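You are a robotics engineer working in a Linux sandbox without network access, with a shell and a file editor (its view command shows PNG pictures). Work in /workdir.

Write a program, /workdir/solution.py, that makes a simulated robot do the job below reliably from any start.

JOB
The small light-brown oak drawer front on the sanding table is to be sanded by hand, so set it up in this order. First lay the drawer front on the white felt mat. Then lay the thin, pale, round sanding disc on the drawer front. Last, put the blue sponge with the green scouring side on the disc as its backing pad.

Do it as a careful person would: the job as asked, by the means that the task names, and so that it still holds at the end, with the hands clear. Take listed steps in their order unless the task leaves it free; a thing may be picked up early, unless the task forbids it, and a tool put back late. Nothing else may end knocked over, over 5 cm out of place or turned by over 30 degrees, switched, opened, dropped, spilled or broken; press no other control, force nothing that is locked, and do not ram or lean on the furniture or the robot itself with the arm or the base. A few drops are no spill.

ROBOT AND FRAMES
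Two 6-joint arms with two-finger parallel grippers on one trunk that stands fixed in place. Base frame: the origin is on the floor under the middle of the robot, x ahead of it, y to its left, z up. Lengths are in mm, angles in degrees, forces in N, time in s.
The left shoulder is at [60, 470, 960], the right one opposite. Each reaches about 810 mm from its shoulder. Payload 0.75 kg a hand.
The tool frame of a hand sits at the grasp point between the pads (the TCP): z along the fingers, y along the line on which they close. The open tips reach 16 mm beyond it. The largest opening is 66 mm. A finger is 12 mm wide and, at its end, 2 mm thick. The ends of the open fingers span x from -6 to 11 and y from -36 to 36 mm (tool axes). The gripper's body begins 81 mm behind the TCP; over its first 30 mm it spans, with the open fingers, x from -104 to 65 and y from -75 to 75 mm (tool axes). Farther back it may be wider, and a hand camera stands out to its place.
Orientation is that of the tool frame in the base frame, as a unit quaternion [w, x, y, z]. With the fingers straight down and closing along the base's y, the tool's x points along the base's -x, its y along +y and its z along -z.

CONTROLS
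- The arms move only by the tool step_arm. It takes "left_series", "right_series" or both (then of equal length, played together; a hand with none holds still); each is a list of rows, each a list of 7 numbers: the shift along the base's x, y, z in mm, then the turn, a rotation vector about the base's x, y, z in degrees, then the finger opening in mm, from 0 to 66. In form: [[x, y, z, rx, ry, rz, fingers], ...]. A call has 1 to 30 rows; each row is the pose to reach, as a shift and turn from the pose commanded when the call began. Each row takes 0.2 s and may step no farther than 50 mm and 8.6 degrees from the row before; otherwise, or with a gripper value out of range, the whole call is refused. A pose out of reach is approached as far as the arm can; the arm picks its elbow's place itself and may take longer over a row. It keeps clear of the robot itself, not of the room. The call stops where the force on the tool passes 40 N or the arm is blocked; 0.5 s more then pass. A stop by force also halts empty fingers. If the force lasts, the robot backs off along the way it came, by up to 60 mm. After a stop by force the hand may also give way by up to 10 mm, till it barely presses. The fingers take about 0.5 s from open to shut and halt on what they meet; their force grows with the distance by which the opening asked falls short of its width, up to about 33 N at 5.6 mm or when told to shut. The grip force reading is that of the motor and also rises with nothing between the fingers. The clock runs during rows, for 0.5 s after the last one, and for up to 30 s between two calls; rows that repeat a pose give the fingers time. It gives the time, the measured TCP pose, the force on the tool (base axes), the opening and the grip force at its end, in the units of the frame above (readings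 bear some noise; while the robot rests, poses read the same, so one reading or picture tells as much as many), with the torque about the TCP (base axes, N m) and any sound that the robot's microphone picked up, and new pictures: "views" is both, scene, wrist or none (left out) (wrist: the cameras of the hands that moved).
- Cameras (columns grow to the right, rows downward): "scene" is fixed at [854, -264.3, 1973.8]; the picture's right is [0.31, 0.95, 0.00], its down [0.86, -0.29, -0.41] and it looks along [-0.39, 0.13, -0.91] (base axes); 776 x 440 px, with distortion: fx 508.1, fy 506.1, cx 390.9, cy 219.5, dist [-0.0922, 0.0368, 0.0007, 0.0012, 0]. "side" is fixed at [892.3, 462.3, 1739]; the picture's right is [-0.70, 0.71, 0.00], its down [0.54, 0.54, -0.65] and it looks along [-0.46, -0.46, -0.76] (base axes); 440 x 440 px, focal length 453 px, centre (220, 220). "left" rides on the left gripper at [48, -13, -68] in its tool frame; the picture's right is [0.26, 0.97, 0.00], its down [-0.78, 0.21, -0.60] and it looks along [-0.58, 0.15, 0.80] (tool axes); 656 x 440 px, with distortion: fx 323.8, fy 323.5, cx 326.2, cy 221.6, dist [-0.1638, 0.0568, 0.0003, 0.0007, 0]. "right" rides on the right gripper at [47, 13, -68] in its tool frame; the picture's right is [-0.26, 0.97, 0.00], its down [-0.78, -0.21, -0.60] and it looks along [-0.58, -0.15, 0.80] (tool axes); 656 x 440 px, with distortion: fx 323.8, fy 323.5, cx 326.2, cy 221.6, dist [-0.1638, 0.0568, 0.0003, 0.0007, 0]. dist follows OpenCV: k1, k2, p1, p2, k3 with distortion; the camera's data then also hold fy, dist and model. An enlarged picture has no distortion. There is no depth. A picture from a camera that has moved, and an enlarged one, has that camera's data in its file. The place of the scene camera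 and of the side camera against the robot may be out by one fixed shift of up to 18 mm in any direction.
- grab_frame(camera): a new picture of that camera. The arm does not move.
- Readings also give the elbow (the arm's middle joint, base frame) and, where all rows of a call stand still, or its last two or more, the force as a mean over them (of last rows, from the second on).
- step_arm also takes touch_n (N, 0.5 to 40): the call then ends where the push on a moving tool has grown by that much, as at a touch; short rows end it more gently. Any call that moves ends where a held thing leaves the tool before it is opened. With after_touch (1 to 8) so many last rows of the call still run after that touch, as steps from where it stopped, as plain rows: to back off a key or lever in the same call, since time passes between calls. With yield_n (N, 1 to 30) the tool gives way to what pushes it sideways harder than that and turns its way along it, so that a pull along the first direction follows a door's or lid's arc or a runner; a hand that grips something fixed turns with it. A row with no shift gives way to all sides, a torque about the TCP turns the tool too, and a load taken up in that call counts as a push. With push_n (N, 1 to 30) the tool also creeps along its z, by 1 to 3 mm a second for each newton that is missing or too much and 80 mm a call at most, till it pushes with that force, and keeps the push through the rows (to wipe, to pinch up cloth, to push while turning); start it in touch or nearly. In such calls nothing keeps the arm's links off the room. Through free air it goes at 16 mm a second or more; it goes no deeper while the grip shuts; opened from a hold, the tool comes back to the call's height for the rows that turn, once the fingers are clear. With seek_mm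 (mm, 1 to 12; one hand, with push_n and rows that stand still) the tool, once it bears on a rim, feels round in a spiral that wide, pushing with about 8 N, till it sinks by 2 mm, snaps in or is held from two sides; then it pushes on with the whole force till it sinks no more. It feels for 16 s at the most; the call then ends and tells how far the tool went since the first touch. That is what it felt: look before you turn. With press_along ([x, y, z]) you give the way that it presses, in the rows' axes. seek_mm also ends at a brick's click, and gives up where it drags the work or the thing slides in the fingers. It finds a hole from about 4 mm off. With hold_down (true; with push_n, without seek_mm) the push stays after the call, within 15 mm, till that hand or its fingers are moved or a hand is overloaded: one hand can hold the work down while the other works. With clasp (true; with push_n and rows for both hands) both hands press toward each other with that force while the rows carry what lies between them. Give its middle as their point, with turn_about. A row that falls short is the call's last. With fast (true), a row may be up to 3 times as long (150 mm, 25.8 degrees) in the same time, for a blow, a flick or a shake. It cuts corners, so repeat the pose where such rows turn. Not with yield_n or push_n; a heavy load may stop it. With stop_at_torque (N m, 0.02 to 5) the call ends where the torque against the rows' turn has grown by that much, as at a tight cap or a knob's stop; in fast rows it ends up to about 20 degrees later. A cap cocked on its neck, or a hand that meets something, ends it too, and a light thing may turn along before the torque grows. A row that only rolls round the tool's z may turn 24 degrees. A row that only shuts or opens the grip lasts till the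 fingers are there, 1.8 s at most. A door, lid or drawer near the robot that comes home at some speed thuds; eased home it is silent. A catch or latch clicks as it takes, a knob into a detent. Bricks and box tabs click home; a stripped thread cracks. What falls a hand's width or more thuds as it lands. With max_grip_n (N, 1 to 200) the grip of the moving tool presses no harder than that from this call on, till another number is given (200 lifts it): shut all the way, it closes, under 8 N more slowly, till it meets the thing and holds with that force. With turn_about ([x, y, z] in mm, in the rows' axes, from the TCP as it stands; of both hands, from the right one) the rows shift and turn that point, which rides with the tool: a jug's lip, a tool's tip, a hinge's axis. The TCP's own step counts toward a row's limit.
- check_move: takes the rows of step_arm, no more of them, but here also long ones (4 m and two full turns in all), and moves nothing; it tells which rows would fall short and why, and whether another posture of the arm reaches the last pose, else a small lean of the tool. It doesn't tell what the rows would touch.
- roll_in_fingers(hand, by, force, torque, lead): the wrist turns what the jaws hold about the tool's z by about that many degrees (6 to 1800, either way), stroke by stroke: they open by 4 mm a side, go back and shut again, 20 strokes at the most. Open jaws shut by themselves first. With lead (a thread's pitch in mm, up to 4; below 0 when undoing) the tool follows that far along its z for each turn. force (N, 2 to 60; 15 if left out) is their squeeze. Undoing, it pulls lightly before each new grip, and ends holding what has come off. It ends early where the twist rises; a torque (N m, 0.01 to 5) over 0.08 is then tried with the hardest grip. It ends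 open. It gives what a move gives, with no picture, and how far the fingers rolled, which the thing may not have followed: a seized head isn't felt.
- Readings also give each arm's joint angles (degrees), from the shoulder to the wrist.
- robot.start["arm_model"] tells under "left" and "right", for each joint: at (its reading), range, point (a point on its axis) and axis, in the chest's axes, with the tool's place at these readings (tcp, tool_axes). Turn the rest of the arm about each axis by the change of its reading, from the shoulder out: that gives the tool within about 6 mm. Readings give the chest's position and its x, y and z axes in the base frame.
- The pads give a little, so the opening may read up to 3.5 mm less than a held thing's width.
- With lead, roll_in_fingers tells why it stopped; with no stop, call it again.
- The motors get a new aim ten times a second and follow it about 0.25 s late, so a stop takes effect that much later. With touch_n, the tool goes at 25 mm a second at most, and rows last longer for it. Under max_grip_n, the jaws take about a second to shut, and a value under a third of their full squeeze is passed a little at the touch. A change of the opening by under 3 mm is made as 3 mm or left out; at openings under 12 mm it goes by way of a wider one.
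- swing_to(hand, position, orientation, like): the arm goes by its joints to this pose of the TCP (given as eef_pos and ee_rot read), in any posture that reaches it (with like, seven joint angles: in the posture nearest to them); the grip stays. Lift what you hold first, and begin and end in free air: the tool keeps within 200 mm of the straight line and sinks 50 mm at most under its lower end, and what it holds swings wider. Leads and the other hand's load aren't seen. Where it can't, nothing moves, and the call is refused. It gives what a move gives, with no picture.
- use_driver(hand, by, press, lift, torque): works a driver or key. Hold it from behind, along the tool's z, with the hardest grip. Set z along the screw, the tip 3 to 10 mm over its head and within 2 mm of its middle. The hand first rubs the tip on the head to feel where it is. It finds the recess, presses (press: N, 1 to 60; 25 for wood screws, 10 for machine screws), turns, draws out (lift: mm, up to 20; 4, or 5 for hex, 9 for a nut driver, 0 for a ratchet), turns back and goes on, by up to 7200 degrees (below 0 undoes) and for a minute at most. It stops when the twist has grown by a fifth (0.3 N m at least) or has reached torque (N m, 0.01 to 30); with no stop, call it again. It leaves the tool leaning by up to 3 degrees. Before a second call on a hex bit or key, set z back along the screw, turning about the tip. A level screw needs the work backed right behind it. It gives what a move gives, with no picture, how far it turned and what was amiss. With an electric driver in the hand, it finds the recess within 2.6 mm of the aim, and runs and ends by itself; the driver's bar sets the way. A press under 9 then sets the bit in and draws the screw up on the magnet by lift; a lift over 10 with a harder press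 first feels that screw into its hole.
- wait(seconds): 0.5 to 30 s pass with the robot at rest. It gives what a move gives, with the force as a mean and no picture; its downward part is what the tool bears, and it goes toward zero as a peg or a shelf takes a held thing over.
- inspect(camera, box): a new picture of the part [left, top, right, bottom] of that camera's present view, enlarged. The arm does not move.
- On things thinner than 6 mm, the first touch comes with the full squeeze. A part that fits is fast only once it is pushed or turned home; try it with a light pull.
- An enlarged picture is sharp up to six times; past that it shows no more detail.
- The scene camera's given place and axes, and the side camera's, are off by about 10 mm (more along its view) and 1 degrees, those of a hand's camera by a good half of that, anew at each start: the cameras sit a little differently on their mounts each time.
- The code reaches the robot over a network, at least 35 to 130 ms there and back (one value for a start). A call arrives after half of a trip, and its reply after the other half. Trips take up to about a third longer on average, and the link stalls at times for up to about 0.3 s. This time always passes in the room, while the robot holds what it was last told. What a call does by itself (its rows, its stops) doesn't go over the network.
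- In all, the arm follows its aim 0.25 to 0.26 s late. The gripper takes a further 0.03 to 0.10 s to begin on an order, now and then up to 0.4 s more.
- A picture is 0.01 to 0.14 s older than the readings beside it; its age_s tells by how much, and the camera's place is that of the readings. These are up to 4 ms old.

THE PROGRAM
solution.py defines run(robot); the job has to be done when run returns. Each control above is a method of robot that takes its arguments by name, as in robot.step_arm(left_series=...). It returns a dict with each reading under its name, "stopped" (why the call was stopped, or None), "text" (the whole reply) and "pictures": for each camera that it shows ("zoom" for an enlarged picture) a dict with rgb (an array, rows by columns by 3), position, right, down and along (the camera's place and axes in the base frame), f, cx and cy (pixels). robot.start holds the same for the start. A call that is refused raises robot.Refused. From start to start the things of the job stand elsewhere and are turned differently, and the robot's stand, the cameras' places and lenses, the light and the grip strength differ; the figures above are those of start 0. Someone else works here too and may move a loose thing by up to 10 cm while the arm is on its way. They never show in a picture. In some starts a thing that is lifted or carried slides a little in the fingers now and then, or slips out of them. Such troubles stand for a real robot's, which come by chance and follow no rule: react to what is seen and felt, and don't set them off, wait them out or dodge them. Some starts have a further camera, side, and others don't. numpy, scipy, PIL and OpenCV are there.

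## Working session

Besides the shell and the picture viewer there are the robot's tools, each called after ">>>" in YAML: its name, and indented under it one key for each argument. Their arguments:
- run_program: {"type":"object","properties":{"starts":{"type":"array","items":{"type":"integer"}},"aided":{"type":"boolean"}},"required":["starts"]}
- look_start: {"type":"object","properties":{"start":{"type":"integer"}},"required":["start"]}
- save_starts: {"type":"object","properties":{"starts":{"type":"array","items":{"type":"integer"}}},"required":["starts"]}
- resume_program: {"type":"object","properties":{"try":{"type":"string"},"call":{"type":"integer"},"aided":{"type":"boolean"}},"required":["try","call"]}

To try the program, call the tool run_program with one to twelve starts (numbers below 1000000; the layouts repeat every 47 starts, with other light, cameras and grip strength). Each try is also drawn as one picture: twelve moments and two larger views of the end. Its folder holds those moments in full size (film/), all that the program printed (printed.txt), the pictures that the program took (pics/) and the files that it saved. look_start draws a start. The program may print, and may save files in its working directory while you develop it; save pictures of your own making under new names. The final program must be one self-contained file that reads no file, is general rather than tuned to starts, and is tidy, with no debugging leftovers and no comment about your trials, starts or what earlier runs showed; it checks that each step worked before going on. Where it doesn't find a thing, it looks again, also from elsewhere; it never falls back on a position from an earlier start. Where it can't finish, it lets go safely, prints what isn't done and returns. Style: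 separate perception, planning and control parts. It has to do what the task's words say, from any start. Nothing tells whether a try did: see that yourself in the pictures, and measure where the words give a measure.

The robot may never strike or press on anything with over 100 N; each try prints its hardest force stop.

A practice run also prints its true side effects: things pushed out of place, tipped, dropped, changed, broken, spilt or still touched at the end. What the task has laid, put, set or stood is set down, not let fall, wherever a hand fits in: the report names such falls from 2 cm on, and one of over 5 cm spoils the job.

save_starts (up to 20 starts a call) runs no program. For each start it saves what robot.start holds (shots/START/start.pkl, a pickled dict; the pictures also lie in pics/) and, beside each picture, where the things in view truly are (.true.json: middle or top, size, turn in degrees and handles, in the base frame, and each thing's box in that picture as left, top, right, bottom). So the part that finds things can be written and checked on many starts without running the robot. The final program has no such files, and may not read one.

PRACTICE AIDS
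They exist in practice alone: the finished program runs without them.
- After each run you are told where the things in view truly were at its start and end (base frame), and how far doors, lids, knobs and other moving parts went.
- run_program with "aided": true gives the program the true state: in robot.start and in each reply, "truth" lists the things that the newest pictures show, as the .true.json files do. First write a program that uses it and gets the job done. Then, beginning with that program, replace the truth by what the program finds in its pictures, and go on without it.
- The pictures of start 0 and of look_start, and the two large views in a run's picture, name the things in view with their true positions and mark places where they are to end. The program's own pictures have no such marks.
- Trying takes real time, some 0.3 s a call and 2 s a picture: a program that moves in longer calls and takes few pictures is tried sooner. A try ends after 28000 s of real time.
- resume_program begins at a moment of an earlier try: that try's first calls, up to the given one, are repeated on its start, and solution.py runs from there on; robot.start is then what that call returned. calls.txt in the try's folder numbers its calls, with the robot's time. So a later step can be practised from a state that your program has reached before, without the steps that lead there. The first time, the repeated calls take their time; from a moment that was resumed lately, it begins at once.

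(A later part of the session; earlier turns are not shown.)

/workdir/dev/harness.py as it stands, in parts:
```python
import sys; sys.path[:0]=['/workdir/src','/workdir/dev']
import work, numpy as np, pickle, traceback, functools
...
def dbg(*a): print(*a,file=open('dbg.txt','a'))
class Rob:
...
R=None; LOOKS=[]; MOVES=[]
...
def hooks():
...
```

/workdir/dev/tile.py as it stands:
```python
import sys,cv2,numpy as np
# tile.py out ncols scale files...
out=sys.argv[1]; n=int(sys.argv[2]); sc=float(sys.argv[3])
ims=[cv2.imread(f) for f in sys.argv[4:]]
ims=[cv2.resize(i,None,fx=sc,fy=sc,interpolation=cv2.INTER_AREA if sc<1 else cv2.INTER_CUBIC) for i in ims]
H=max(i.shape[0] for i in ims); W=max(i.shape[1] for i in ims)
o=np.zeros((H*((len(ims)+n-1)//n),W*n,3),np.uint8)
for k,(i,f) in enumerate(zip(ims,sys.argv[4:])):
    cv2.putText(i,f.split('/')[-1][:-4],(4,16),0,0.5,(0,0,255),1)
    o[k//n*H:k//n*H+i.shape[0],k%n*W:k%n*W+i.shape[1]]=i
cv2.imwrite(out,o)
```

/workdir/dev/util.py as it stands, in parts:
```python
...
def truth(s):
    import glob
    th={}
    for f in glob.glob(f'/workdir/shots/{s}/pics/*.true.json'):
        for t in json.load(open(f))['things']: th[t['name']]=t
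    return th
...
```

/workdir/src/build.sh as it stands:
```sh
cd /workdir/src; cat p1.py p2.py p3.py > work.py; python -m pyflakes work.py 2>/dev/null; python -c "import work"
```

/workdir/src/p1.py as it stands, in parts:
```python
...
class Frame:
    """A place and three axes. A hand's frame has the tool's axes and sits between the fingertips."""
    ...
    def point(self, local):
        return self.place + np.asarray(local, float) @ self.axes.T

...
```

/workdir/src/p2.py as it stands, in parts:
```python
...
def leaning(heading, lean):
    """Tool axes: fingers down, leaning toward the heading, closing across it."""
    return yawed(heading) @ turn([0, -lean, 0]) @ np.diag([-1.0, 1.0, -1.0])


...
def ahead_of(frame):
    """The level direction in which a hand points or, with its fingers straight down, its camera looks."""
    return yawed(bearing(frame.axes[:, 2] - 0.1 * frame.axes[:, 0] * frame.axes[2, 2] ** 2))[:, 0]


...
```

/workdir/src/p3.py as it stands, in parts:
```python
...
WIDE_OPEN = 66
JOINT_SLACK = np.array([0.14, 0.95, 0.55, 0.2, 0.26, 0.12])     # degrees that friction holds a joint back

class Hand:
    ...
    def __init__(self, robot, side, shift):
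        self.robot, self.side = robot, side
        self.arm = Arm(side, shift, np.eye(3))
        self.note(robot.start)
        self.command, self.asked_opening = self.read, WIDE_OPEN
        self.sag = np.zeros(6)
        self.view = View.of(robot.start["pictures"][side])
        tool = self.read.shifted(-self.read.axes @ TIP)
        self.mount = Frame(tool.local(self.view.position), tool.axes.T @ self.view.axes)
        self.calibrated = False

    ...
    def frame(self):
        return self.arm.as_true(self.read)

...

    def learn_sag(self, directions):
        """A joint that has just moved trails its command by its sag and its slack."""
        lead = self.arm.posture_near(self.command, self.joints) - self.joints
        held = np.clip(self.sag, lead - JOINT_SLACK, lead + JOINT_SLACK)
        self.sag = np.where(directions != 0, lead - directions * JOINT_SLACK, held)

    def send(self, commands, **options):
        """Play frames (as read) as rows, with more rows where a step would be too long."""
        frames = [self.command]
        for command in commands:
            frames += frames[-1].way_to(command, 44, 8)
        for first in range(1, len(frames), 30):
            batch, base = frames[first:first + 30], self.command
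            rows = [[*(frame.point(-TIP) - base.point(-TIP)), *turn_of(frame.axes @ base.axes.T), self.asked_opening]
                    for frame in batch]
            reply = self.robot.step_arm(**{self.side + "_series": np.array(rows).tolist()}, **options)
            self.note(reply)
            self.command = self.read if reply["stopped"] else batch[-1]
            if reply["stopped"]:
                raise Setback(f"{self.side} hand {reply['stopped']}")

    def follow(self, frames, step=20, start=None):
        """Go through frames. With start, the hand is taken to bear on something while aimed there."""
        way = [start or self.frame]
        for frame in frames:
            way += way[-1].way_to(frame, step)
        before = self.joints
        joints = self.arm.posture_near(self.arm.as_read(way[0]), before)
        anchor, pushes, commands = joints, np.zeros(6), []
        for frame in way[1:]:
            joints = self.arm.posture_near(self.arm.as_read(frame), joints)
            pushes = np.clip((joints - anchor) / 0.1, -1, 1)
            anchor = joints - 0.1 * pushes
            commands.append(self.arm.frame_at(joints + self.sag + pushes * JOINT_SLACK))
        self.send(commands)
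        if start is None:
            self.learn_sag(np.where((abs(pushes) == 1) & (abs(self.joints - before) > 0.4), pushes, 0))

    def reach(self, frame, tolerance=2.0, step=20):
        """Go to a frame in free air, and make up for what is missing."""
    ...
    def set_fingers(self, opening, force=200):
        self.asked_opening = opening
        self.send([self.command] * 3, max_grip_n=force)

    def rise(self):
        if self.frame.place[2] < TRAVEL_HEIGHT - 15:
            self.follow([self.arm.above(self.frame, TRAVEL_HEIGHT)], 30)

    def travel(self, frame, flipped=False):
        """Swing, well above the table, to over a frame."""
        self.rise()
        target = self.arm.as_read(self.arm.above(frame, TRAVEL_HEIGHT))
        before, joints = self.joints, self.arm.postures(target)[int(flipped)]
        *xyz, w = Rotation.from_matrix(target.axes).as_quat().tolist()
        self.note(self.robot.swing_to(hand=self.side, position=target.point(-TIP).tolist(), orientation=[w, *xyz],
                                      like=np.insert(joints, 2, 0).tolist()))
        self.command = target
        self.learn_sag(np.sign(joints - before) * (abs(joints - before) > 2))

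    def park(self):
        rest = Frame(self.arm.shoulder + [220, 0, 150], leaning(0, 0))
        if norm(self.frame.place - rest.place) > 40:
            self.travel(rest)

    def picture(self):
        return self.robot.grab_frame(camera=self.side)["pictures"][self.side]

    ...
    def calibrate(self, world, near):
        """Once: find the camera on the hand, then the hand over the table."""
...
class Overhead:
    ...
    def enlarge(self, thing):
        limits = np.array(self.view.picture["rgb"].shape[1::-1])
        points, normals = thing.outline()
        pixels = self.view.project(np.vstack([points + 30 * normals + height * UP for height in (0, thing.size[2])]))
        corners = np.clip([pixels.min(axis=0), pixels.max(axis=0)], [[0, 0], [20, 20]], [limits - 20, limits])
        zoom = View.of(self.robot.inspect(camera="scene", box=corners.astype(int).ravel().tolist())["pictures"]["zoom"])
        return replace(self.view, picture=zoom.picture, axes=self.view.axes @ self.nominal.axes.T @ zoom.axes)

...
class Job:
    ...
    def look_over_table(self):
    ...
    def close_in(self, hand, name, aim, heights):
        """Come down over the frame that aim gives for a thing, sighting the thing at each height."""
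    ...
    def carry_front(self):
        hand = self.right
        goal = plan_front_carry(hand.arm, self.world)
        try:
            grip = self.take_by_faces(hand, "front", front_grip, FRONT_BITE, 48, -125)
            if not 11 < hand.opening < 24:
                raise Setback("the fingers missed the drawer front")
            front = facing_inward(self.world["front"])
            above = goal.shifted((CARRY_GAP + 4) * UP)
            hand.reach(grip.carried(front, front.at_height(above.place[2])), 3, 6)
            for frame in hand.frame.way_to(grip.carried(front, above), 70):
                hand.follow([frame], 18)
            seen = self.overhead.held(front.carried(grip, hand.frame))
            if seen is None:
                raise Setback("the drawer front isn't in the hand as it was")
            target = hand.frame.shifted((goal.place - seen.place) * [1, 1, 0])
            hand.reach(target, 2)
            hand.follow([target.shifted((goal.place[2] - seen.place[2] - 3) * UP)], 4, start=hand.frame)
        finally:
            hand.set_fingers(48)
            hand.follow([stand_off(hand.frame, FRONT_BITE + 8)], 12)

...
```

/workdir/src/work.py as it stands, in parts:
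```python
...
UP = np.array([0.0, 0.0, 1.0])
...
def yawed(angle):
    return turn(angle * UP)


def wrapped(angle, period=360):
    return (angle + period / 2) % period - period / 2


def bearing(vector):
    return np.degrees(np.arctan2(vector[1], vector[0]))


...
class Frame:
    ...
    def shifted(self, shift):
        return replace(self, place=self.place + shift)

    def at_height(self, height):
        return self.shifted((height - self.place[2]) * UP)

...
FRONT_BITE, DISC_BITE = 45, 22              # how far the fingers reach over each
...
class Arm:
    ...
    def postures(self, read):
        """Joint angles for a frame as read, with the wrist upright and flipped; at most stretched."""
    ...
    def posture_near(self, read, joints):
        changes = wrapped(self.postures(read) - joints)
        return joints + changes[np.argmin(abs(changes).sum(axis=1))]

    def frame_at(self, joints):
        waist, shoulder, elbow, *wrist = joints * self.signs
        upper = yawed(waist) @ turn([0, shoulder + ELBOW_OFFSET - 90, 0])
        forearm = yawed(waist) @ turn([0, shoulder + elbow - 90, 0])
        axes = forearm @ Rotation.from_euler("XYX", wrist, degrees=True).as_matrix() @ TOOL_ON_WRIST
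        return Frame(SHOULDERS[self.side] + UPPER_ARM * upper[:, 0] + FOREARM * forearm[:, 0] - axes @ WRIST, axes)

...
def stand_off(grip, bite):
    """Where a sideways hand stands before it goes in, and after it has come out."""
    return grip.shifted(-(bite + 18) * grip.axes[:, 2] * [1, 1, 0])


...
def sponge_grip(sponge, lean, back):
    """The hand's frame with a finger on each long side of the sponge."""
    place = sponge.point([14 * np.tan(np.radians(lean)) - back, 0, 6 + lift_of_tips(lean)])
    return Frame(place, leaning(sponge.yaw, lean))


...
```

```bash
cd /workdir; python - <<'E'
p3=open('src/p3.py').read()
def rep(s,a,b):
    assert s.count(a)==1,(s.count(a),a); return s.replace(a,b)
p3=rep(p3,"JOINT_SLACK = np.array([0.14, 0.95, 0.55, 0.2, 0.26, 0.12])     # degrees that friction holds a joint back",
"""# By how many degrees a joint's command leads it, against friction and weight, as it goes down and up in angle.
EMPTY_LEADS = np.array([[-0.14, -2.1, -0.8, -0.2, -0.3, -0.12], [0.14, -0.5, 0.15, 0.2, 0.15, 0.12]])""")
p3=rep(p3,"        self.sag = np.zeros(6)\n","        self.leads = EMPTY_LEADS.copy()\n")
a=p3.index("    def learn_sag"); b=p3.index("    def send")
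p3=p3[:a]+'''    def learn_leads(self, directions, moved):
        """A joint that has moved shows the lead that it needs; one that has stuck needs more than it has."""
        lead = self.arm.posture_near(self.command, self.joints) - self.joints
        for leads, sign in zip(self.leads, (-1, 1)):
            stuck = sign * moved < 0.12
            further = lead + 0.5 * np.clip(lead - leads, -0.6, 0.6)
            leads[:] = np.where(directions == sign, np.where(stuck, further, lead), leads)
            leads[:] = sign * np.maximum(sign * leads, sign * lead)

'''+p3[b:]
p3=rep(p3,"joints + self.sag + pushes * JOINT_SLACK","joints + (self.leads[0] * (1 - pushes) + self.leads[1] * (1 + pushes)) / 2")
p3=rep(p3,"self.learn_sag(np.where((abs(pushes) == 1) & (abs(self.joints - before) > 0.4), pushes, 0))","self.learn_leads(np.trunc(pushes), self.joints - before)")
p3=rep(p3,"        self.learn_sag(np.sign(joints - before) * (abs(joints - before) > 2))\n","        self.leads = EMPTY_LEADS.copy()\n")
p3=rep(p3,"        before, joints = self.joints, self.arm.postures(target)[int(flipped)]\n","        joints = self.arm.postures(target)[int(flipped)]\n")
p3=rep(p3,'''    def rise(self):''','''    def let_go(self, opening):
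        """Open the fingers, with the arm aimed where it stands, so that it doesn't spring up."""
        self.leads = EMPTY_LEADS.copy()
        self.command_to(self.arm.frame_at(self.joints + self.leads.mean(axis=0)))
        self.set_fingers(opening)

    def rise(self):'''.replace("self.command_to(self.arm.frame_at(self.joints + self.leads.mean(axis=0)))","self.send([self.arm.frame_at(self.joints + self.leads.mean(axis=0))])"))
p3=rep(p3,'''            hand.set_fingers(48)
            hand.follow([stand_off(hand.frame, FRONT_BITE + 8)], 12)''','''            hand.let_go(48)
            hand.follow([stand_off(hand.frame, FRONT_BITE + 8)], 12)''')
open('src/p3.py','w').write(p3)
E
sh src/build.sh
cat > dev/exp.py <<'E'
import harness as H, work, cv2, pickle, traceback, os
from harness import dbg, th
from work import *
SH=[]
def snap(job,hand,tag,thing):
    a=hand.picture()['rgb']; z=job.overhead.enlarge(thing).picture['rgb']
    im=np.hstack([cv2.resize(a,(492,330)),cv2.resize(z,(int(z.shape[1]*330/z.shape[0]),330))])[...,::-1].copy()
    im=np.hstack([im,np.zeros((330,1100,3),np.uint8)])[:,:1000].copy()
    cv2.putText(im,f'{tag} op {hand.opening}',(5,20),0,.7,(0,0,255),2); cv2.imwrite(f'snap{len(SH):02d}.png',im); SH.append(tag)
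    t=H.R.truth['sponge']; dbg('SNAP',tag,np.array(t['centre'])-H.R.org,'top',t['top_z']-920,'tip',hand.frame.place,'op',hand.opening,H.R.last.get('left_grasp_force'))
def main(f):
    def run(robot):
        H.R=H.Rob(robot); H.hooks()
        try:
            job=Job(H.R); job.look_over_table(); f(job)
        except Exception: dbg(traceback.format_exc()); print('exception')
        finally: pickle.dump(dict(looks=H.LOOKS,moves=H.MOVES,calls=H.R.calls,org=H.R.org),open('log.pkl','wb'))
    return run
E
cat > solution.py <<'E'
import sys; sys.path.insert(0,'/workdir/dev')
from exp import *
@main
def run(job):
    hand=job.left; hand.calibrate(job.world,job.world['sponge']); hand.set_fingers(66)
    sp=job.world['sponge']; lean=25
    if abs(wrapped(sp.yaw-bearing(sp.place-hand.arm.shoulder)))>90: job.world['sponge']=replace(sp,axes=sp.axes@yawed(180))
    grip=job.close_in(hand,'sponge',lambda t:sponge_grip(t,lean,0),(92,54)); sp=job.world['sponge']
    hand.reach(grip.at_height(40),1.5,7); snap(job,hand,'above',sp)
    hand.follow([grip.at_height(24)],4,start=hand.frame); snap(job,hand,'z24',sp)
    hand.follow([grip],4,start=grip.at_height(24)); snap(job,hand,'down',sp)
    for o in (56,46):
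        hand.set_fingers(o); snap(job,hand,f'close{o}',sp)
    hand.follow([grip.shifted(40*UP)],8); snap(job,hand,'lift',sp)
    hand.follow([grip],8); hand.set_fingers(66); snap(job,hand,'open',sp)
    hand.follow([grip.shifted(45*UP)],8); snap(job,hand,'left',sp)
E
```

```text
(no output)
```

>>> run_program:
  starts: [0]
  aided: true

```text
start 0: the program ran to its end; ended at 26 s after 42 calls; force stops 0; side effects: wipe sponge is still touched; picture: runs/016_start0/film.png
truly, at the start (base frame, mm): oak drawer front middle [552.0, -208.0, 930.0], turned 8.0 degrees; clean filter mat middle [510.0, 35.0, 924.0], turned -90.0 degrees; new P240 sanding disc middle [615.0, 207.0, 921.0], turned -77.0 degrees; sponge middle [554.0, 353.0, 936.0]; emergency stop middle [688.0, -791.0, 870.0], slid to 0.0 (shut 0.0, open 6.0); zone selector middle [670.0, -826.0, 859.0], turned to 0.0 degrees (shut 0.0, open 90.0); vacuum selector middle [628.0, -887.0, 855.0], turned to 0.0 degrees (shut 0.0, open 60.0); yellow reset button middle [651.0, -859.0, 853.0], slid to -0.0 (shut 0.0, open 4.0); red stop button middle [610.0, -918.0, 849.0], slid to -0.0 (shut 0.0, open 4.0); green start button middle [590.0, -949.0, 847.0], slid to -0.0 (shut 0.0, open 4.0)
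truly, at the end (base frame, mm): oak drawer front middle [552.0, -208.0, 930.0], turned 8.0 degrees; clean filter mat middle [510.0, 35.0, 924.0], turned -90.0 degrees; new P240 sanding disc middle [615.0, 207.0, 921.0], turned -77.0 degrees; sponge middle [559.0, 354.0, 950.0]; large cabinet door middle [887.0, 322.0, 930.0], turned -90.0 degrees; pad sander middle [855.0, 562.0, 997.0], turned -90.0 degrees; sander switch middle [855.0, 552.0, 1062.0], slid to 0.0 (shut 0.0, open 10.0); emergency stop middle [688.0, -791.0, 870.0], slid to 0.0 (shut 0.0, open 6.0); zone selector middle [670.0, -826.0, 859.0], turned to 0.0 degrees (shut 0.0, open 90.0); vacuum selector middle [628.0, -887.0, 855.0], turned to 0.0 degrees (shut 0.0, open 60.0); yellow reset button middle [651.0, -859.0, 853.0], slid to -0.0 (shut 0.0, open 4.0); red stop button middle [610.0, -918.0, 849.0], slid to -0.0 (shut 0.0, open 4.0); green start button middle [590.0, -949.0, 847.0], slid to -0.0 (shut 0.0, open 4.0)
truly, parts that move: emergency stop slides from 0 (shut) to 6 (open) mm: 0 at the start, 0 to 0 on the way, 0 at the end; zone selector turns from 0 (shut) to 90 (open) degrees: 0 at the start, 0 to 0 on the way, 0 at the end; vacuum selector turns from 0 (shut) to 60 (open) degrees: 0 at the start, 0 to 0 on the way, 0 at the end; yellow reset button slides from 0 (shut) to 4 (open) mm: -0 at the start, -0 to -0 on the way, -0 at the end; red stop button slides from 0 (shut) to 4 (open) mm: -0 at the start, -0 to -0 on the way, -0 at the end; green start button slides from 0 (shut) to 4 (open) mm: -0 at the start, -0 to -0 on the way, -0 at the end; sander switch slides from 0 (shut) to 10 (open) mm: 0 at the start, 0 to 0 on the way, 0 at the end
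```

```bash
cd /workdir/runs/016_start0; sed -n '9,$p' dbg.txt | cut -c1-165; python ../../dev/tile.py /workdir/dev/t.png 2 0.8 snap*.png
```

```text
  fingers (66,) #10 t5.6 l tip [ 51.3 294.6 128.4] op 65.9 gf 0.2 F [-7.1, 1.0, -1.5] q [16 18 66 -2 93 16]
  travel #11 t7.3 l tip [ 83.8 340.4 114.2] op 65.9 gf 0.1 F [19.9, -1.4, 6.6] q [  0  18  71  20  84 -60] 
  look #12 True True dp [-1.6  1.3 -2.2] dR [-1.7  1.8  2.9]
  sight sponge [103.9 297.9   0. ] yaw -62.2 0.95 19.0 true [105.5 296. ] z[32.] yaw None tilt None
  reach 1 err [-0.6  0.9  1.6] #13 t8.8 l tip [106.4 293.   93.6] op 65.9 gf 0.1 F [3.2, 0.5, 7.5] q [  5  20  72  24  76 -59]
  look #14 True True dp [-1.5 -0.3 -2.4] dR [-1.7  1.6  3.3]
  sight sponge [103.7 297.7   0. ] yaw -61.7 0.61 11.0 true [105.5 296. ] z[32.] yaw None tilt None
  reach 1 err [ 0.9 -0.4  1.1] #15 t9.9 l tip [107.7 291.6  55.1] op 65.9 gf 0.0 F [3.9, -0.3, 6.5] q [  5  21  78  25  69 -61]
  look #16 True True dp [-2.2 -0.1 -2.6] dR [-1.7  1.6  3.7]
  sight sponge [103.7 297.8   0. ] yaw -61.1 0.73 11.0 true [105.5 296. ] z[32.] yaw None tilt None
  reach 2 err [-0.6  0.1 -1.3] #18 t12.2 l tip [106.3 292.2  38.7] op 65.9 gf 0.1 F [-17.6, 0.2, -5.2] q [  5  22  80  25  67 -61]
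SNAP above [105.5 296.   16. ] top 32.0 tip [106.3 292.2  38.7] op 65.9 None
  follow C err [-0.   0.8  0.8] #21 t13.8 l tip [106.8 292.9  24.8] op 65.9 gf 0.2 F [4.4, 0.3, 6.1] q [  5  22  82  25  64 -62]
SNAP z24 [105.5 296.   16. ] top 32.0 tip [106.8 292.9  24.8] op 65.9 None
  follow C err [0.8 0.8 1.1] #24 t15.4 l tip [107.7 292.9   9.3] op 65.9 gf 0.0 F [4.2, 0.3, 7.3] q [  5  23  83  26  62 -63]
SNAP down [105.5 296.   16. ] top 32.0 tip [107.7 292.9   9.3] op 65.9 None
  fingers (56,) #27 t16.8 l tip [107.6 292.9   8.8] op 55.3 gf 3.4 F [3.8, 0.8, 5.4] q [  5  23  83  26  62 -63]
SNAP close56 [105.5 296.   16. ] top 32.0 tip [107.6 292.9   8.8] op 55.3 None
  fingers (46,) #30 t18.4 l tip [107.5 292.6   8.4] op 46.9 gf 5.1 F [0.3, 0.5, 6.1] q [  5  23  83  26  62 -63]
SNAP close46 [105.5 296.   16. ] top 32.0 tip [107.5 292.6   8.4] op 46.9 None
  follow   err [ 0.6  0.7 -2.8] #33 t20.2 l tip [107.4 292.8  45.4] op 46.9 gf 5.7 F [-1.1, 0.1, -9.0] q [  5  22  78  24  68 -60]
SNAP lift [106.5 296.   52. ] top 69.0 tip [107.4 292.8  45.4] op 46.9 None
  follow   err [2.  0.1 1.7] #36 t22.0 l tip [108.8 292.2   9.8] op 46.9 gf 5.3 F [4.6, -0.5, 6.6] q [  5  23  83  26  62 -63]
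  fingers (66,) #37 t23.3 l tip [108.5 292.3   8.6] op 65.9 gf 0.1 F [1.6, -0.1, 5.5] q [  5  23  83  26  62 -63]
SNAP open [106.5 296.   16. ] top 32.0 tip [108.5 292.3   8.6] op 65.9 None
  follow   err [-1.3 -0.6  0.3] #40 t25.3 l tip [105.6 291.5  53.4] op 65.9 gf 0.0 F [-2.9, -0.8, -9.3] q [  5  21  79  25  68 -60]
SNAP left [110.5 297.   30. ] top 56.0 tip [105.6 291.5  53.4] op 65.9 None
```

View /workdir/dev/t.png

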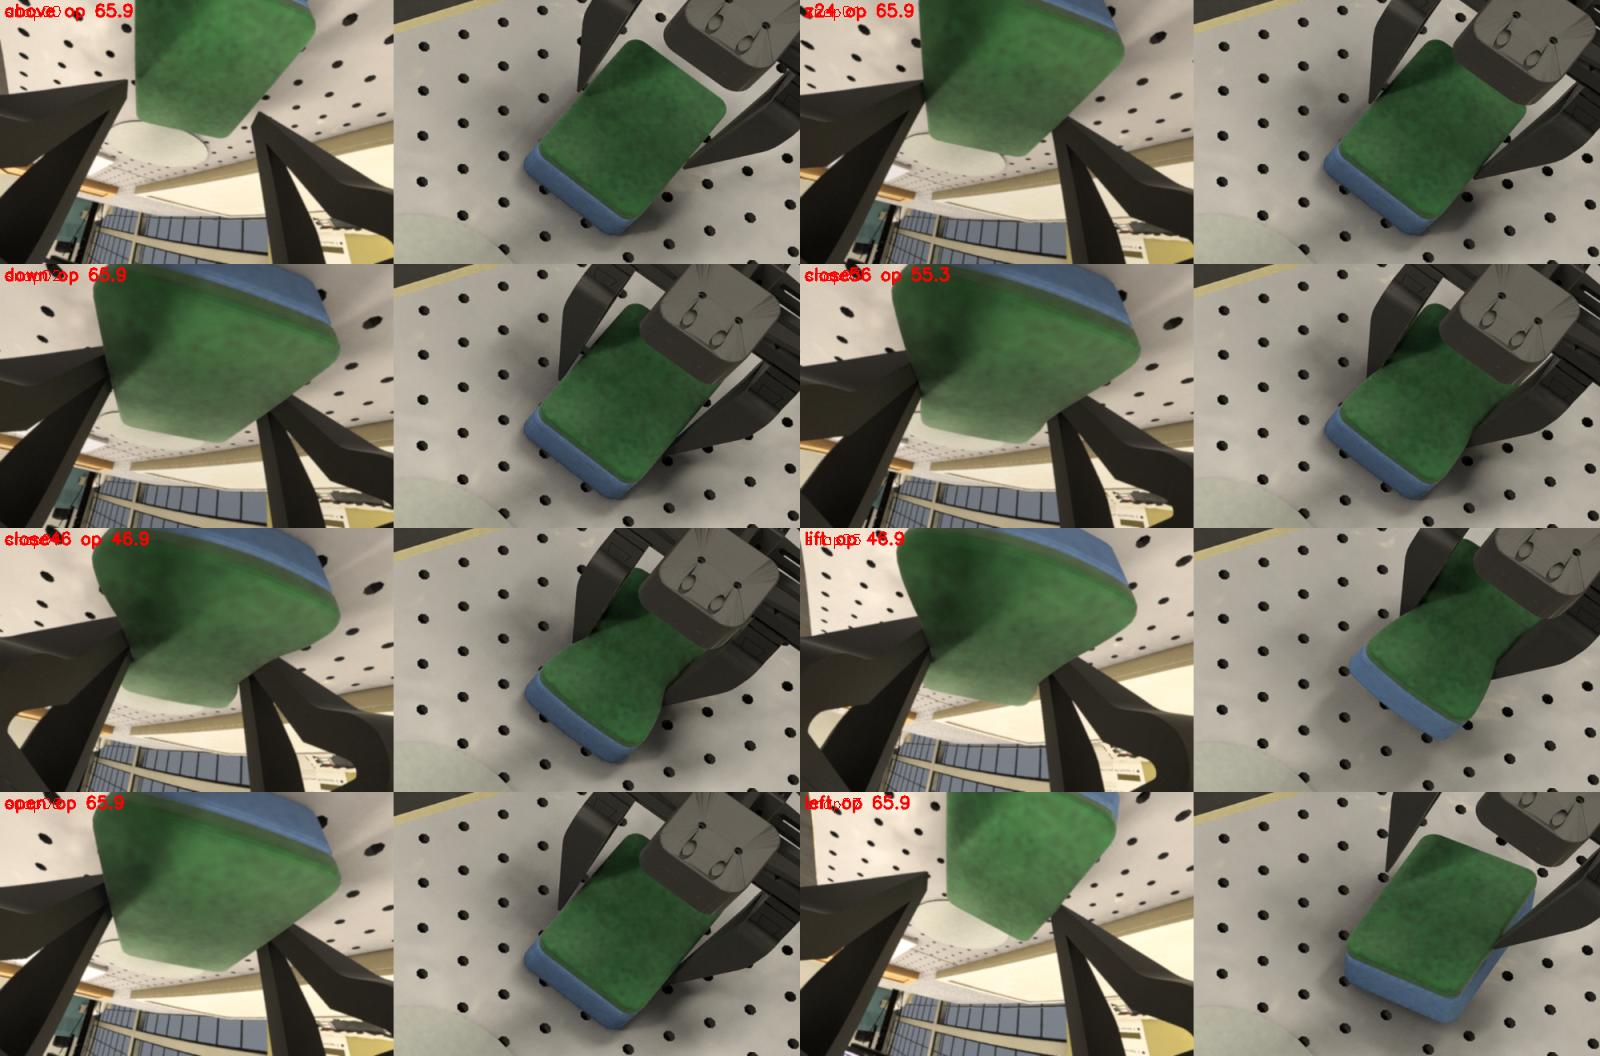

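```bash
cd /workdir; cat > solution.py <<'E'
import sys; sys.path.insert(0,'/workdir/dev')
from exp import *
def corner_grip(t,k,lean,chord,z):
    sx,sy=[(1,1),(-1,1),(-1,-1),(1,-1)][k]
    d=np.array([sx,sy,0])/2**.5
    p=t.point(np.array([sx*48,sy*33,z])-(chord/2-5)*d)
    return Frame(p,leaning(bearing(-(t.axes@d)),lean))
@main
def run(job):
    hand=job.left; hand.calibrate(job.world,job.world['sponge']); hand.set_fingers(66)
    for lean,chord,ops in ((25,52,(34,22)),(45,52,(34,22))):
        sp=job.world['sponge']
        k=min(range(4),key=lambda k:abs(wrapped(bearing(ahead_of(corner_grip(sp,k,lean,chord,8)))-bearing(sp.place-hand.arm.shoulder)+20)))
        grip=job.close_in(hand,'sponge',lambda t:corner_grip(t,k,lean,chord,9),(70,)); sp=job.world['sponge']
        hand.reach(grip.at_height(40),2,7)
        hand.reach(grip,2,7); snap(job,hand,'down',sp)
        for o in ops:
            hand.set_fingers(o)
        snap(job,hand,f'close{o}',sp)
        hand.follow([grip.shifted(35*UP)],8); hand.follow([grip.shifted([0,-60,35]),grip.shifted(35*UP)],20); snap(job,hand,'lift',sp)
        hand.follow([grip],8); hand.set_fingers(66)
        hand.follow([grip.shifted(45*UP)],8); snap(job,hand,'left',sp)
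        hand.park(); job.look_over_table()
E
```

```text
(no output)
```

>>> run_program:
  starts: [0]
  aided: true

```text
start 0: the program ran to its end; ended at 13 s after 19 calls; force stops 0; side effects: wipe sponge is still touched; picture: runs/017_start0/film.png
truly, at the start (base frame, mm): oak drawer front middle [552.0, -208.0, 930.0], turned 8.0 degrees; clean filter mat middle [510.0, 35.0, 924.0], turned -90.0 degrees; new P240 sanding disc middle [615.0, 207.0, 921.0], turned -77.0 degrees; sponge middle [554.0, 353.0, 936.0]; emergency stop middle [688.0, -791.0, 870.0], slid to 0.0 (shut 0.0, open 6.0); zone selector middle [670.0, -826.0, 859.0], turned to 0.0 degrees (shut 0.0, open 90.0); vacuum selector middle [628.0, -887.0, 855.0], turned to 0.0 degrees (shut 0.0, open 60.0); yellow reset button middle [651.0, -859.0, 853.0], slid to -0.0 (shut 0.0, open 4.0); red stop button middle [610.0, -918.0, 849.0], slid to -0.0 (shut 0.0, open 4.0); green start button middle [590.0, -949.0, 847.0], slid to -0.0 (shut 0.0, open 4.0)
truly, at the end (base frame, mm): oak drawer front middle [552.0, -208.0, 930.0], turned 8.0 degrees; clean filter mat middle [510.0, 35.0, 924.0], turned -90.0 degrees; new P240 sanding disc middle [615.0, 207.0, 921.0], turned -77.0 degrees; sponge middle [554.0, 350.0, 936.0]; large cabinet door middle [887.0, 322.0, 930.0], turned -90.0 degrees; pad sander middle [855.0, 562.0, 997.0], turned -90.0 degrees; sander switch middle [855.0, 552.0, 1062.0], slid to 0.0 (shut 0.0, open 10.0); emergency stop middle [688.0, -791.0, 870.0], slid to 0.0 (shut 0.0, open 6.0); zone selector middle [670.0, -826.0, 859.0], turned to 0.0 degrees (shut 0.0, open 90.0); vacuum selector middle [628.0, -887.0, 855.0],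 turned to 0.0 degrees (shut 0.0, open 60.0); yellow reset button middle [651.0, -859.0, 853.0], slid to -0.0 (shut 0.0, open 4.0); red stop button middle [610.0, -918.0, 849.0], slid to -0.0 (shut 0.0, open 4.0); green start button middle [590.0, -949.0, 847.0], slid to -0.0 (shut 0.0, open 4.0)
truly, parts that move: emergency stop slides from 0 (shut) to 6 (open) mm: 0 at the start, 0 to 0 on the way, 0 at the end; zone selector turns from 0 (shut) to 90 (open) degrees: 0 at the start, 0 to 0 on the way, 0 at the end; vacuum selector turns from 0 (shut) to 60 (open) degrees: 0 at the start, 0 to 0 on the way, 0 at the end; yellow reset button slides from 0 (shut) to 4 (open) mm: -0 at the start, -0 to -0 on the way, -0 at the end; red stop button slides from 0 (shut) to 4 (open) mm: -0 at the start, -0 to -0 on the way, -0 at the end; green start button slides from 0 (shut) to 4 (open) mm: -0 at the start, -0 to -0 on the way, -0 at the end; sander switch slides from 0 (shut) to 10 (open) mm: 0 at the start, 0 to 0 on the way, 0 at the end
exception
```

```bash
cd /workdir/runs/017_start0; grep -E 'SNAP|fingers|Error|Setback' dbg.txt | cut -c1-165; python ../../dev/tile.py /workdir/dev/t.png 2 0.7 snap*.png
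```

```text
  fingers (66,) #8 t4.1 l tip [ 37.  296.3 123.5] op 65.9 gf 0.0 F [-15.9, 4.0, -7.1] q [16 18 66 -1 93 16]
  fingers (66,) #10 t5.6 l tip [ 50.1 293.2 128.5] op 65.9 gf 0.2 F [-15.0, 3.3, -6.3] q [16 18 66 -1 93 16]
SNAP down [105.5 296.   16. ] top 32.0 tip [ 71.1 316.4   8.1] op 65.9 None
    hand.set_fingers(o)
  File "/workdir/src/work.py", line 865, in set_fingers
    raise Setback(f"{self.side} hand {reply['stopped']}")
work.Setback: left hand stopped in row 2 (left hand): the held thing left the tool; the commanded pose is now the measured one
```

View /workdir/dev/t.png

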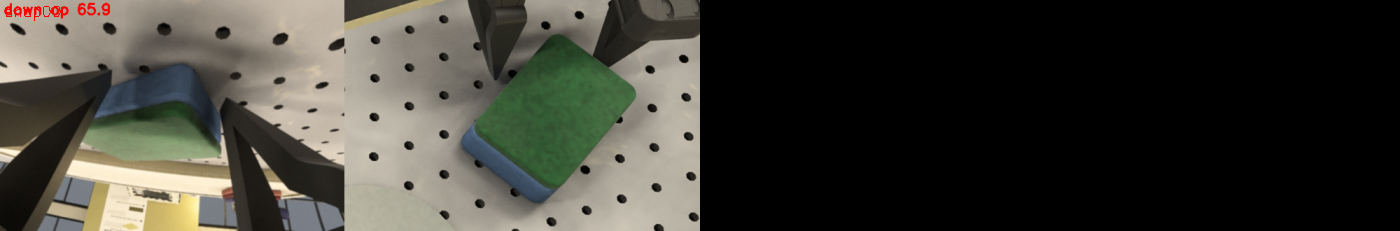

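```bash
cd /workdir; cat >> dev/exp.py <<'E'
def soft(f,*a,**k):
    try: f(*a,**k)
    except Setback as e: dbg('SOFT',str(e)[:70])
E
sed -i 's/^            hand.set_fingers(o)/            soft(hand.set_fingers,o); soft(hand.set_fingers,o)/; s/hand.follow(\[grip.shifted(35\*UP)\],8); hand.follow(/soft(hand.follow,[grip.shifted(35*UP)],8); soft(hand.follow,/; s/hand.follow(\[grip\],8); hand.set_fingers(66)/soft(hand.follow,[grip],8); soft(hand.set_fingers,66)/' solution.py
```

```text
(no output)
```

>>> run_program:
  starts: [0]
  aided: true

```text
start 0: the program ran to its end; ended at 58 s after 72 calls; force stops 0; side effects: none; picture: runs/018_start0/film.png
truly, at the start (base frame, mm): oak drawer front middle [552.0, -208.0, 930.0], turned 8.0 degrees; clean filter mat middle [510.0, 35.0, 924.0], turned -90.0 degrees; new P240 sanding disc middle [615.0, 207.0, 921.0], turned -77.0 degrees; sponge middle [554.0, 353.0, 936.0]; emergency stop middle [688.0, -791.0, 870.0], slid to 0.0 (shut 0.0, open 6.0); zone selector middle [670.0, -826.0, 859.0], turned to 0.0 degrees (shut 0.0, open 90.0); vacuum selector middle [628.0, -887.0, 855.0], turned to 0.0 degrees (shut 0.0, open 60.0); yellow reset button middle [651.0, -859.0, 853.0], slid to -0.0 (shut 0.0, open 4.0); red stop button middle [610.0, -918.0, 849.0], slid to -0.0 (shut 0.0, open 4.0); green start button middle [590.0, -949.0, 847.0], slid to -0.0 (shut 0.0, open 4.0)
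truly, at the end (base frame, mm): oak drawer front middle [552.0, -208.0, 930.0], turned 8.0 degrees; clean filter mat middle [510.0, 35.0, 924.0], turned -90.0 degrees; new P240 sanding disc middle [615.0, 207.0, 921.0], turned -77.0 degrees; sponge middle [560.0, 349.0, 936.0]; emergency stop middle [688.0, -791.0, 870.0], slid to 0.0 (shut 0.0, open 6.0); zone selector middle [670.0, -826.0, 859.0], turned to 0.0 degrees (shut 0.0, open 90.0); vacuum selector middle [628.0, -887.0, 855.0], turned to 0.0 degrees (shut 0.0, open 60.0); yellow reset button middle [651.0, -859.0, 853.0], slid to -0.0 (shut 0.0, open 4.0); red stop button middle [610.0, -918.0, 849.0], slid to -0.0 (shut 0.0, open 4.0); green start button middle [590.0, -949.0, 847.0], slid to -0.0 (shut 0.0, open 4.0)
truly, parts that move: emergency stop slides from 0 (shut) to 6 (open) mm: 0 at the start, 0 to 0 on the way, 0 at the end; zone selector turns from 0 (shut) to 90 (open) degrees: 0 at the start, 0 to 0 on the way, 0 at the end; vacuum selector turns from 0 (shut) to 60 (open) degrees: 0 at the start, 0 to 0 on the way, 0 at the end; yellow reset button slides from 0 (shut) to 4 (open) mm: -0 at the start, -0 to -0 on the way, -0 at the end; red stop button slides from 0 (shut) to 4 (open) mm: -0 at the start, -0 to -0 on the way, -0 at the end; green start button slides from 0 (shut) to 4 (open) mm: -0 at the start, -0 to -0 on the way, -0 at the end; sander switch slides from 0 (shut) to 10 (open) mm: 0 at the start, 0 to 0 on the way, 0 at the end
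```

```bash
cd /workdir/runs/018_start0; grep -E 'SNAP|fingers|Error|Setback|SOFT' dbg.txt | cut -c1-125; python ../../dev/tile.py /workdir/dev/t.png 2 0.7 snap*.png
```

```text
  fingers (66,) #8 t4.0 l tip [ 38.  296.1 124.3] op 65.9 gf 0.2 F [-7.6, 0.7, -1.4] q [16 18 66 -1 93 15]
  fingers (66,) #10 t5.5 l tip [ 51.  293.5 129.1] op 65.9 gf 0.0 F [-7.9, 0.5, -1.0] q [16 18 66 -1 93 15]
SNAP down [105.5 296.   16. ] top 32.0 tip [ 71.2 317.7   7.6] op 65.9 None
SOFT left hand stopped in row 2 (left hand): the held thing left the tool; 
  fingers (34,) #21 t15.5 l tip [ 71.9 317.2   8.1] op 33.2 gf 3.5 F [3.7, -1.7, 2.2] q [ 10  10 103   5  43  -4]
SOFT left hand stopped in row 1 (left hand): the held thing left the tool; 
  fingers (22,) #23 t18.2 l tip [ 71.6 317.8   8. ] op 21.3 gf 4.0 F [-2.0, -0.7, -1.3] q [ 10  10 103   5  43  -4]
SNAP close22 [108.5 294.   17. ] top 34.0 tip [ 71.6 317.8   8. ] op 21.3 None
SNAP lift [110.5 294.   54. ] top 72.0 tip [ 74.  315.8  46.4] op 21.3 None
  fingers (66,) #31 t25.5 l tip [ 70.8 317.1  16.2] op 65.9 gf 0.1 F [3.1, 0.3, 4.7] q [ 10   9 103   5  44  -3]
SNAP left [110.5 293.   16. ] top 32.0 tip [ 70.9 316.5  54.6] op 65.9 None
SNAP down [110.5 293.   16. ] top 32.0 tip [ 74.7 314.3   9.9] op 65.9 None
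  fingers (34,) #51 t40.6 l tip [ 73.9 314.2   8.1] op 33.2 gf 2.3 F [1.0, 1.7, 4.7] q [ 10   4 120  12  12  -9]
  fingers (34,) #52 t41.8 l tip [ 73.7 314.1   7.8] op 33.2 gf 1.8 F [0.7, 1.5, 4.1] q [ 10   4 120  12  12  -9]
  fingers (22,) #53 t43.2 l tip [ 73.7 313.2   7.6] op 21.1 gf 4.9 F [0.1, 1.1, 3.7] q [ 10   4 120  12  12 -10]
  fingers (22,) #54 t44.4 l tip [ 73.6 313.2   7.4] op 21.1 gf 4.4 F [-0.2, 1.1, 3.6] q [ 10   4 120  12  12 -10]
SNAP close22 [108.5 291.   17. ] top 35.0 tip [ 73.6 313.2   7.4] op 21.1 None
SNAP lift [110.5 291.   35. ] top 70.0 tip [ 74.7 312.2  43.7] op 20.3 None
  fingers (66,) #62 t51.6 l tip [ 72.6 314.8   7.3] op 65.7 gf 0.0 F [0.9, 0.5, 6.8] q [ 10   4 121  16  12 -14]
SNAP left [111.5 292.   16. ] top 32.0 tip [ 72.8 313.1  57. ] op 65.7 None
```

View /workdir/dev/t.png

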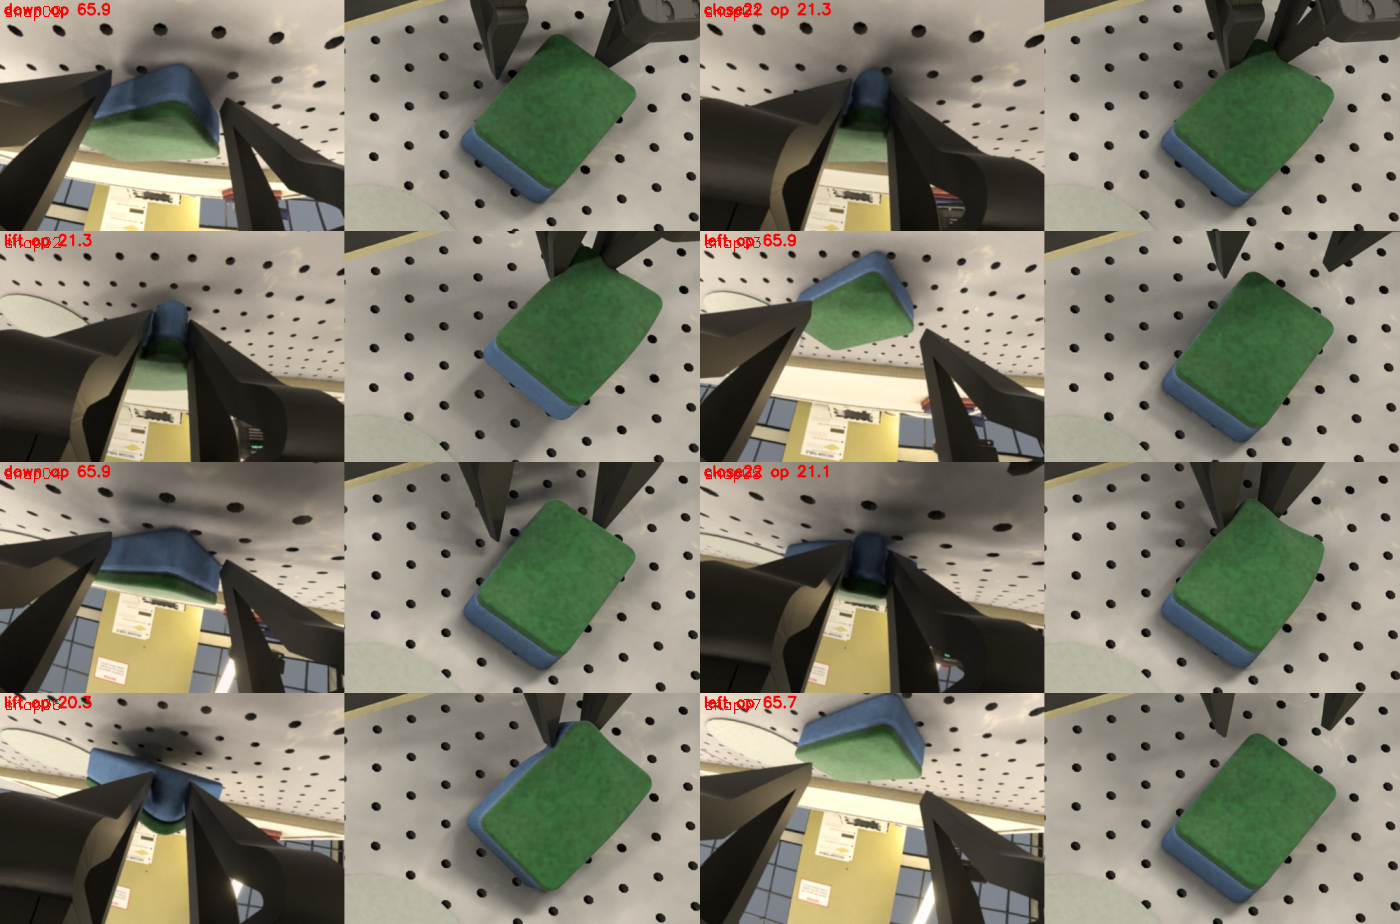

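```bash
cd /workdir; sed -i 's/for lean,chord,ops in .*/for lean,chord,z,ops in ((25,54,10,(14,)),(35,56,13,(12,)),(45,56,16,(10,)),(45,46,16,(10,))):/; s/corner_grip(t,k,lean,chord,9)/corner_grip(t,k,lean,chord,z)/; s/; snap(job,hand,.down.,sp)//; s/; snap(job,hand,.left.,sp)//' solution.py; cat solution.py | tail -14
```

```text
    hand=job.left; hand.calibrate(job.world,job.world['sponge']); hand.set_fingers(66)
    for lean,chord,z,ops in ((25,54,10,(14,)),(35,56,13,(12,)),(45,56,16,(10,)),(45,46,16,(10,))):
        sp=job.world['sponge']
        k=min(range(4),key=lambda k:abs(wrapped(bearing(ahead_of(corner_grip(sp,k,lean,chord,8)))-bearing(sp.place-hand.arm.shoulder)+20)))
        grip=job.close_in(hand,'sponge',lambda t:corner_grip(t,k,lean,chord,z),(70,)); sp=job.world['sponge']
        hand.reach(grip.at_height(40),2,7)
        hand.reach(grip,2,7)
        for o in ops:
            soft(hand.set_fingers,o); soft(hand.set_fingers,o)
        snap(job,hand,f'close{o}',sp)
        soft(hand.follow,[grip.shifted(35*UP)],8); soft(hand.follow,[grip.shifted([0,-60,35]),grip.shifted(35*UP)],20); snap(job,hand,'lift',sp)
        soft(hand.follow,[grip],8); soft(hand.set_fingers,66)
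        hand.follow([grip.shifted(45*UP)],8)
        hand.park(); job.look_over_table()
```

>>> run_program:
  starts: [0]
  aided: true

```text
start 0: the program ran to its end; ended at 99 s after 108 calls; force stops 0; side effects: none; picture: runs/019_start0/film.png
truly, at the start (base frame, mm): oak drawer front middle [552.0, -208.0, 930.0], turned 8.0 degrees; clean filter mat middle [510.0, 35.0, 924.0], turned -90.0 degrees; new P240 sanding disc middle [615.0, 207.0, 921.0], turned -77.0 degrees; sponge middle [554.0, 353.0, 936.0]; emergency stop middle [688.0, -791.0, 870.0], slid to 0.0 (shut 0.0, open 6.0); zone selector middle [670.0, -826.0, 859.0], turned to 0.0 degrees (shut 0.0, open 90.0); vacuum selector middle [628.0, -887.0, 855.0], turned to 0.0 degrees (shut 0.0, open 60.0); yellow reset button middle [651.0, -859.0, 853.0], slid to -0.0 (shut 0.0, open 4.0); red stop button middle [610.0, -918.0, 849.0], slid to -0.0 (shut 0.0, open 4.0); green start button middle [590.0, -949.0, 847.0], slid to -0.0 (shut 0.0, open 4.0)
truly, at the end (base frame, mm): oak drawer front middle [552.0, -208.0, 930.0], turned 8.0 degrees; clean filter mat middle [510.0, 35.0, 924.0], turned -90.0 degrees; new P240 sanding disc middle [615.0, 207.0, 921.0], turned -77.0 degrees; sponge middle [554.0, 354.0, 936.0]; emergency stop middle [688.0, -791.0, 870.0], slid to 0.0 (shut 0.0, open 6.0); zone selector middle [670.0, -826.0, 859.0], turned to 0.0 degrees (shut 0.0, open 90.0); vacuum selector middle [628.0, -887.0, 855.0], turned to 0.0 degrees (shut 0.0, open 60.0); yellow reset button middle [651.0, -859.0, 853.0], slid to -0.0 (shut 0.0, open 4.0); red stop button middle [610.0, -918.0, 849.0], slid to -0.0 (shut 0.0, open 4.0); green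 start button middle [590.0, -949.0, 847.0], slid to -0.0 (shut 0.0, open 4.0)
truly, parts that move: emergency stop slides from 0 (shut) to 6 (open) mm: 0 at the start, 0 to 0 on the way, 0 at the end; zone selector turns from 0 (shut) to 90 (open) degrees: 0 at the start, 0 to 0 on the way, 0 at the end; vacuum selector turns from 0 (shut) to 60 (open) degrees: 0 at the start, 0 to 0 on the way, 0 at the end; yellow reset button slides from 0 (shut) to 4 (open) mm: -0 at the start, -0 to -0 on the way, -0 at the end; red stop button slides from 0 (shut) to 4 (open) mm: -0 at the start, -0 to -0 on the way, -0 at the end; green start button slides from 0 (shut) to 4 (open) mm: -0 at the start, -0 to -0 on the way, -0 at the end; sander switch slides from 0 (shut) to 10 (open) mm: 0 at the start, 0 to 0 on the way, 0 at the end
```

```bash
cd /workdir/runs/019_start0; grep -E 'SNAP|fingers \((1|6)|Error|Setback|SOFT|^    sponge' dbg.txt | cut -c1-125; python ../../dev/tile.py /workdir/dev/t.png 2 0.7 snap*.png
```

```text
    sponge [105.2 297.5   0. ] yaw -61.8 true [105.5 296. ] z[32.] yaw None tilt None
  fingers (66,) #8 t4.1 l tip [ 38.4 297.2 123.7] op 65.9 gf 0.2 F [-8.0, 0.7, -1.7] q [16 18 66 -1 93 16]
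  fingers (66,) #10 t5.6 l tip [ 51.3 294.6 128.4] op 65.9 gf 0.2 F [-7.1, 1.0, -1.5] q [16 18 66 -2 93 16]
  fingers (14,) #17 t14.0 l tip [ 71.4 314.9   7.7] op 15.6 gf 11.4 F [-4.8, 0.9, 2.2] q [ 10  11 103   5  43  -3]
  fingers (14,) #18 t15.2 l tip [ 71.4 314.9   7.6] op 15.6 gf 11.3 F [-4.0, 1.3, 3.8] q [ 10  11 103   5  43  -3]
SNAP close14 [102.5 294.   17. ] top 34.0 tip [ 71.4 314.9   7.6] op 15.6 None
SNAP lift [103.5 295.   54. ] top 71.0 tip [ 72.5 314.2  46.4] op 15.6 None
  fingers (66,) #26 t22.5 l tip [ 71.6 318.1   9.9] op 65.7 gf 0.1 F [1.0, -0.6, 5.2] q [ 10  10 103   5  44  -3]
    sponge [106.4 298.4   0. ] yaw -61.6 true [106.5 297. ] z[32.] yaw None tilt None
  fingers (12,) #43 t37.7 l tip [ 74.2 317.5  13.2] op 14.1 gf 11.8 F [-10.3, 1.1, 0.8] q [  9   6 111  11  29 -12]
  fingers (12,) #44 t38.9 l tip [ 74.4 317.4  13.4] op 14.1 gf 12.1 F [-9.2, 1.1, 0.0] q [  9   6 111  12  29 -12]
SNAP close12 [104.5 297.   17. ] top 34.0 tip [ 74.4 317.4  13.4] op 14.1 None
SNAP lift [101.5 297.   49. ] top 69.0 tip [ 72.4 317.4  48.9] op 14.1 None
  fingers (66,) #52 t46.2 l tip [ 72.8 318.9  12.7] op 65.9 gf 0.1 F [4.2, -1.5, 6.7] q [  9   6 112  12  29 -13]
    sponge [106.3 297.9   0. ] yaw -63.8 true [106.5 296. ] z[32.] yaw None tilt None
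  fingers (10,) #67 t60.7 l tip [ 73.8 318.9  15.4] op 11.6 gf 14.1 F [-0.7, -0.1, 5.3] q [  7   4 120  34  16 -36]
  fingers (10,) #68 t61.9 l tip [ 73.7 318.9  15.2] op 11.6 gf 14.3 F [-1.4, 0.7, 4.2] q [  7   4 120  34  16 -36]
SNAP close10 [104.5 297.   17. ] top 35.0 tip [ 73.7 318.9  15.2] op 11.6 None
SNAP lift [107.5 298.   47. ] top 69.0 tip [ 77.  319.3  52.4] op 11.2 None
  fingers (66,) #76 t69.3 l tip [ 71.4 320.4  11.6] op 65.9 gf 0.1 F [-0.6, 2.2, 3.8] q [  7   4 120  33  16 -35]
    sponge [105.9 298.2   0. ] yaw -60.9 true [106.5 297. ] z[32.] yaw None tilt None
SOFT left hand stopped in row 1 (left hand): the held thing left the tool; 
SOFT left hand stopped in row 3 (left hand): the held thing left the tool; 
SNAP close10 [103.5 295.   17. ] top 34.0 tip [ 68.  318.   14.7] op 11.8 None
SNAP lift [105.5 295.   59. ] top 76.0 tip [ 70.5 316.2  55.8] op 11.8 None
  fingers (66,) #100 t93.3 l tip [ 67.8 321.3  21.2] op 65.9 gf 0.1 F [-1.9, -0.6, 3.6] q [  8   2 121  24  14 -24]
    sponge [105.3 298.1   0. ] yaw -63.2 true [105.5 297. ] z[32.] yaw None tilt None
```

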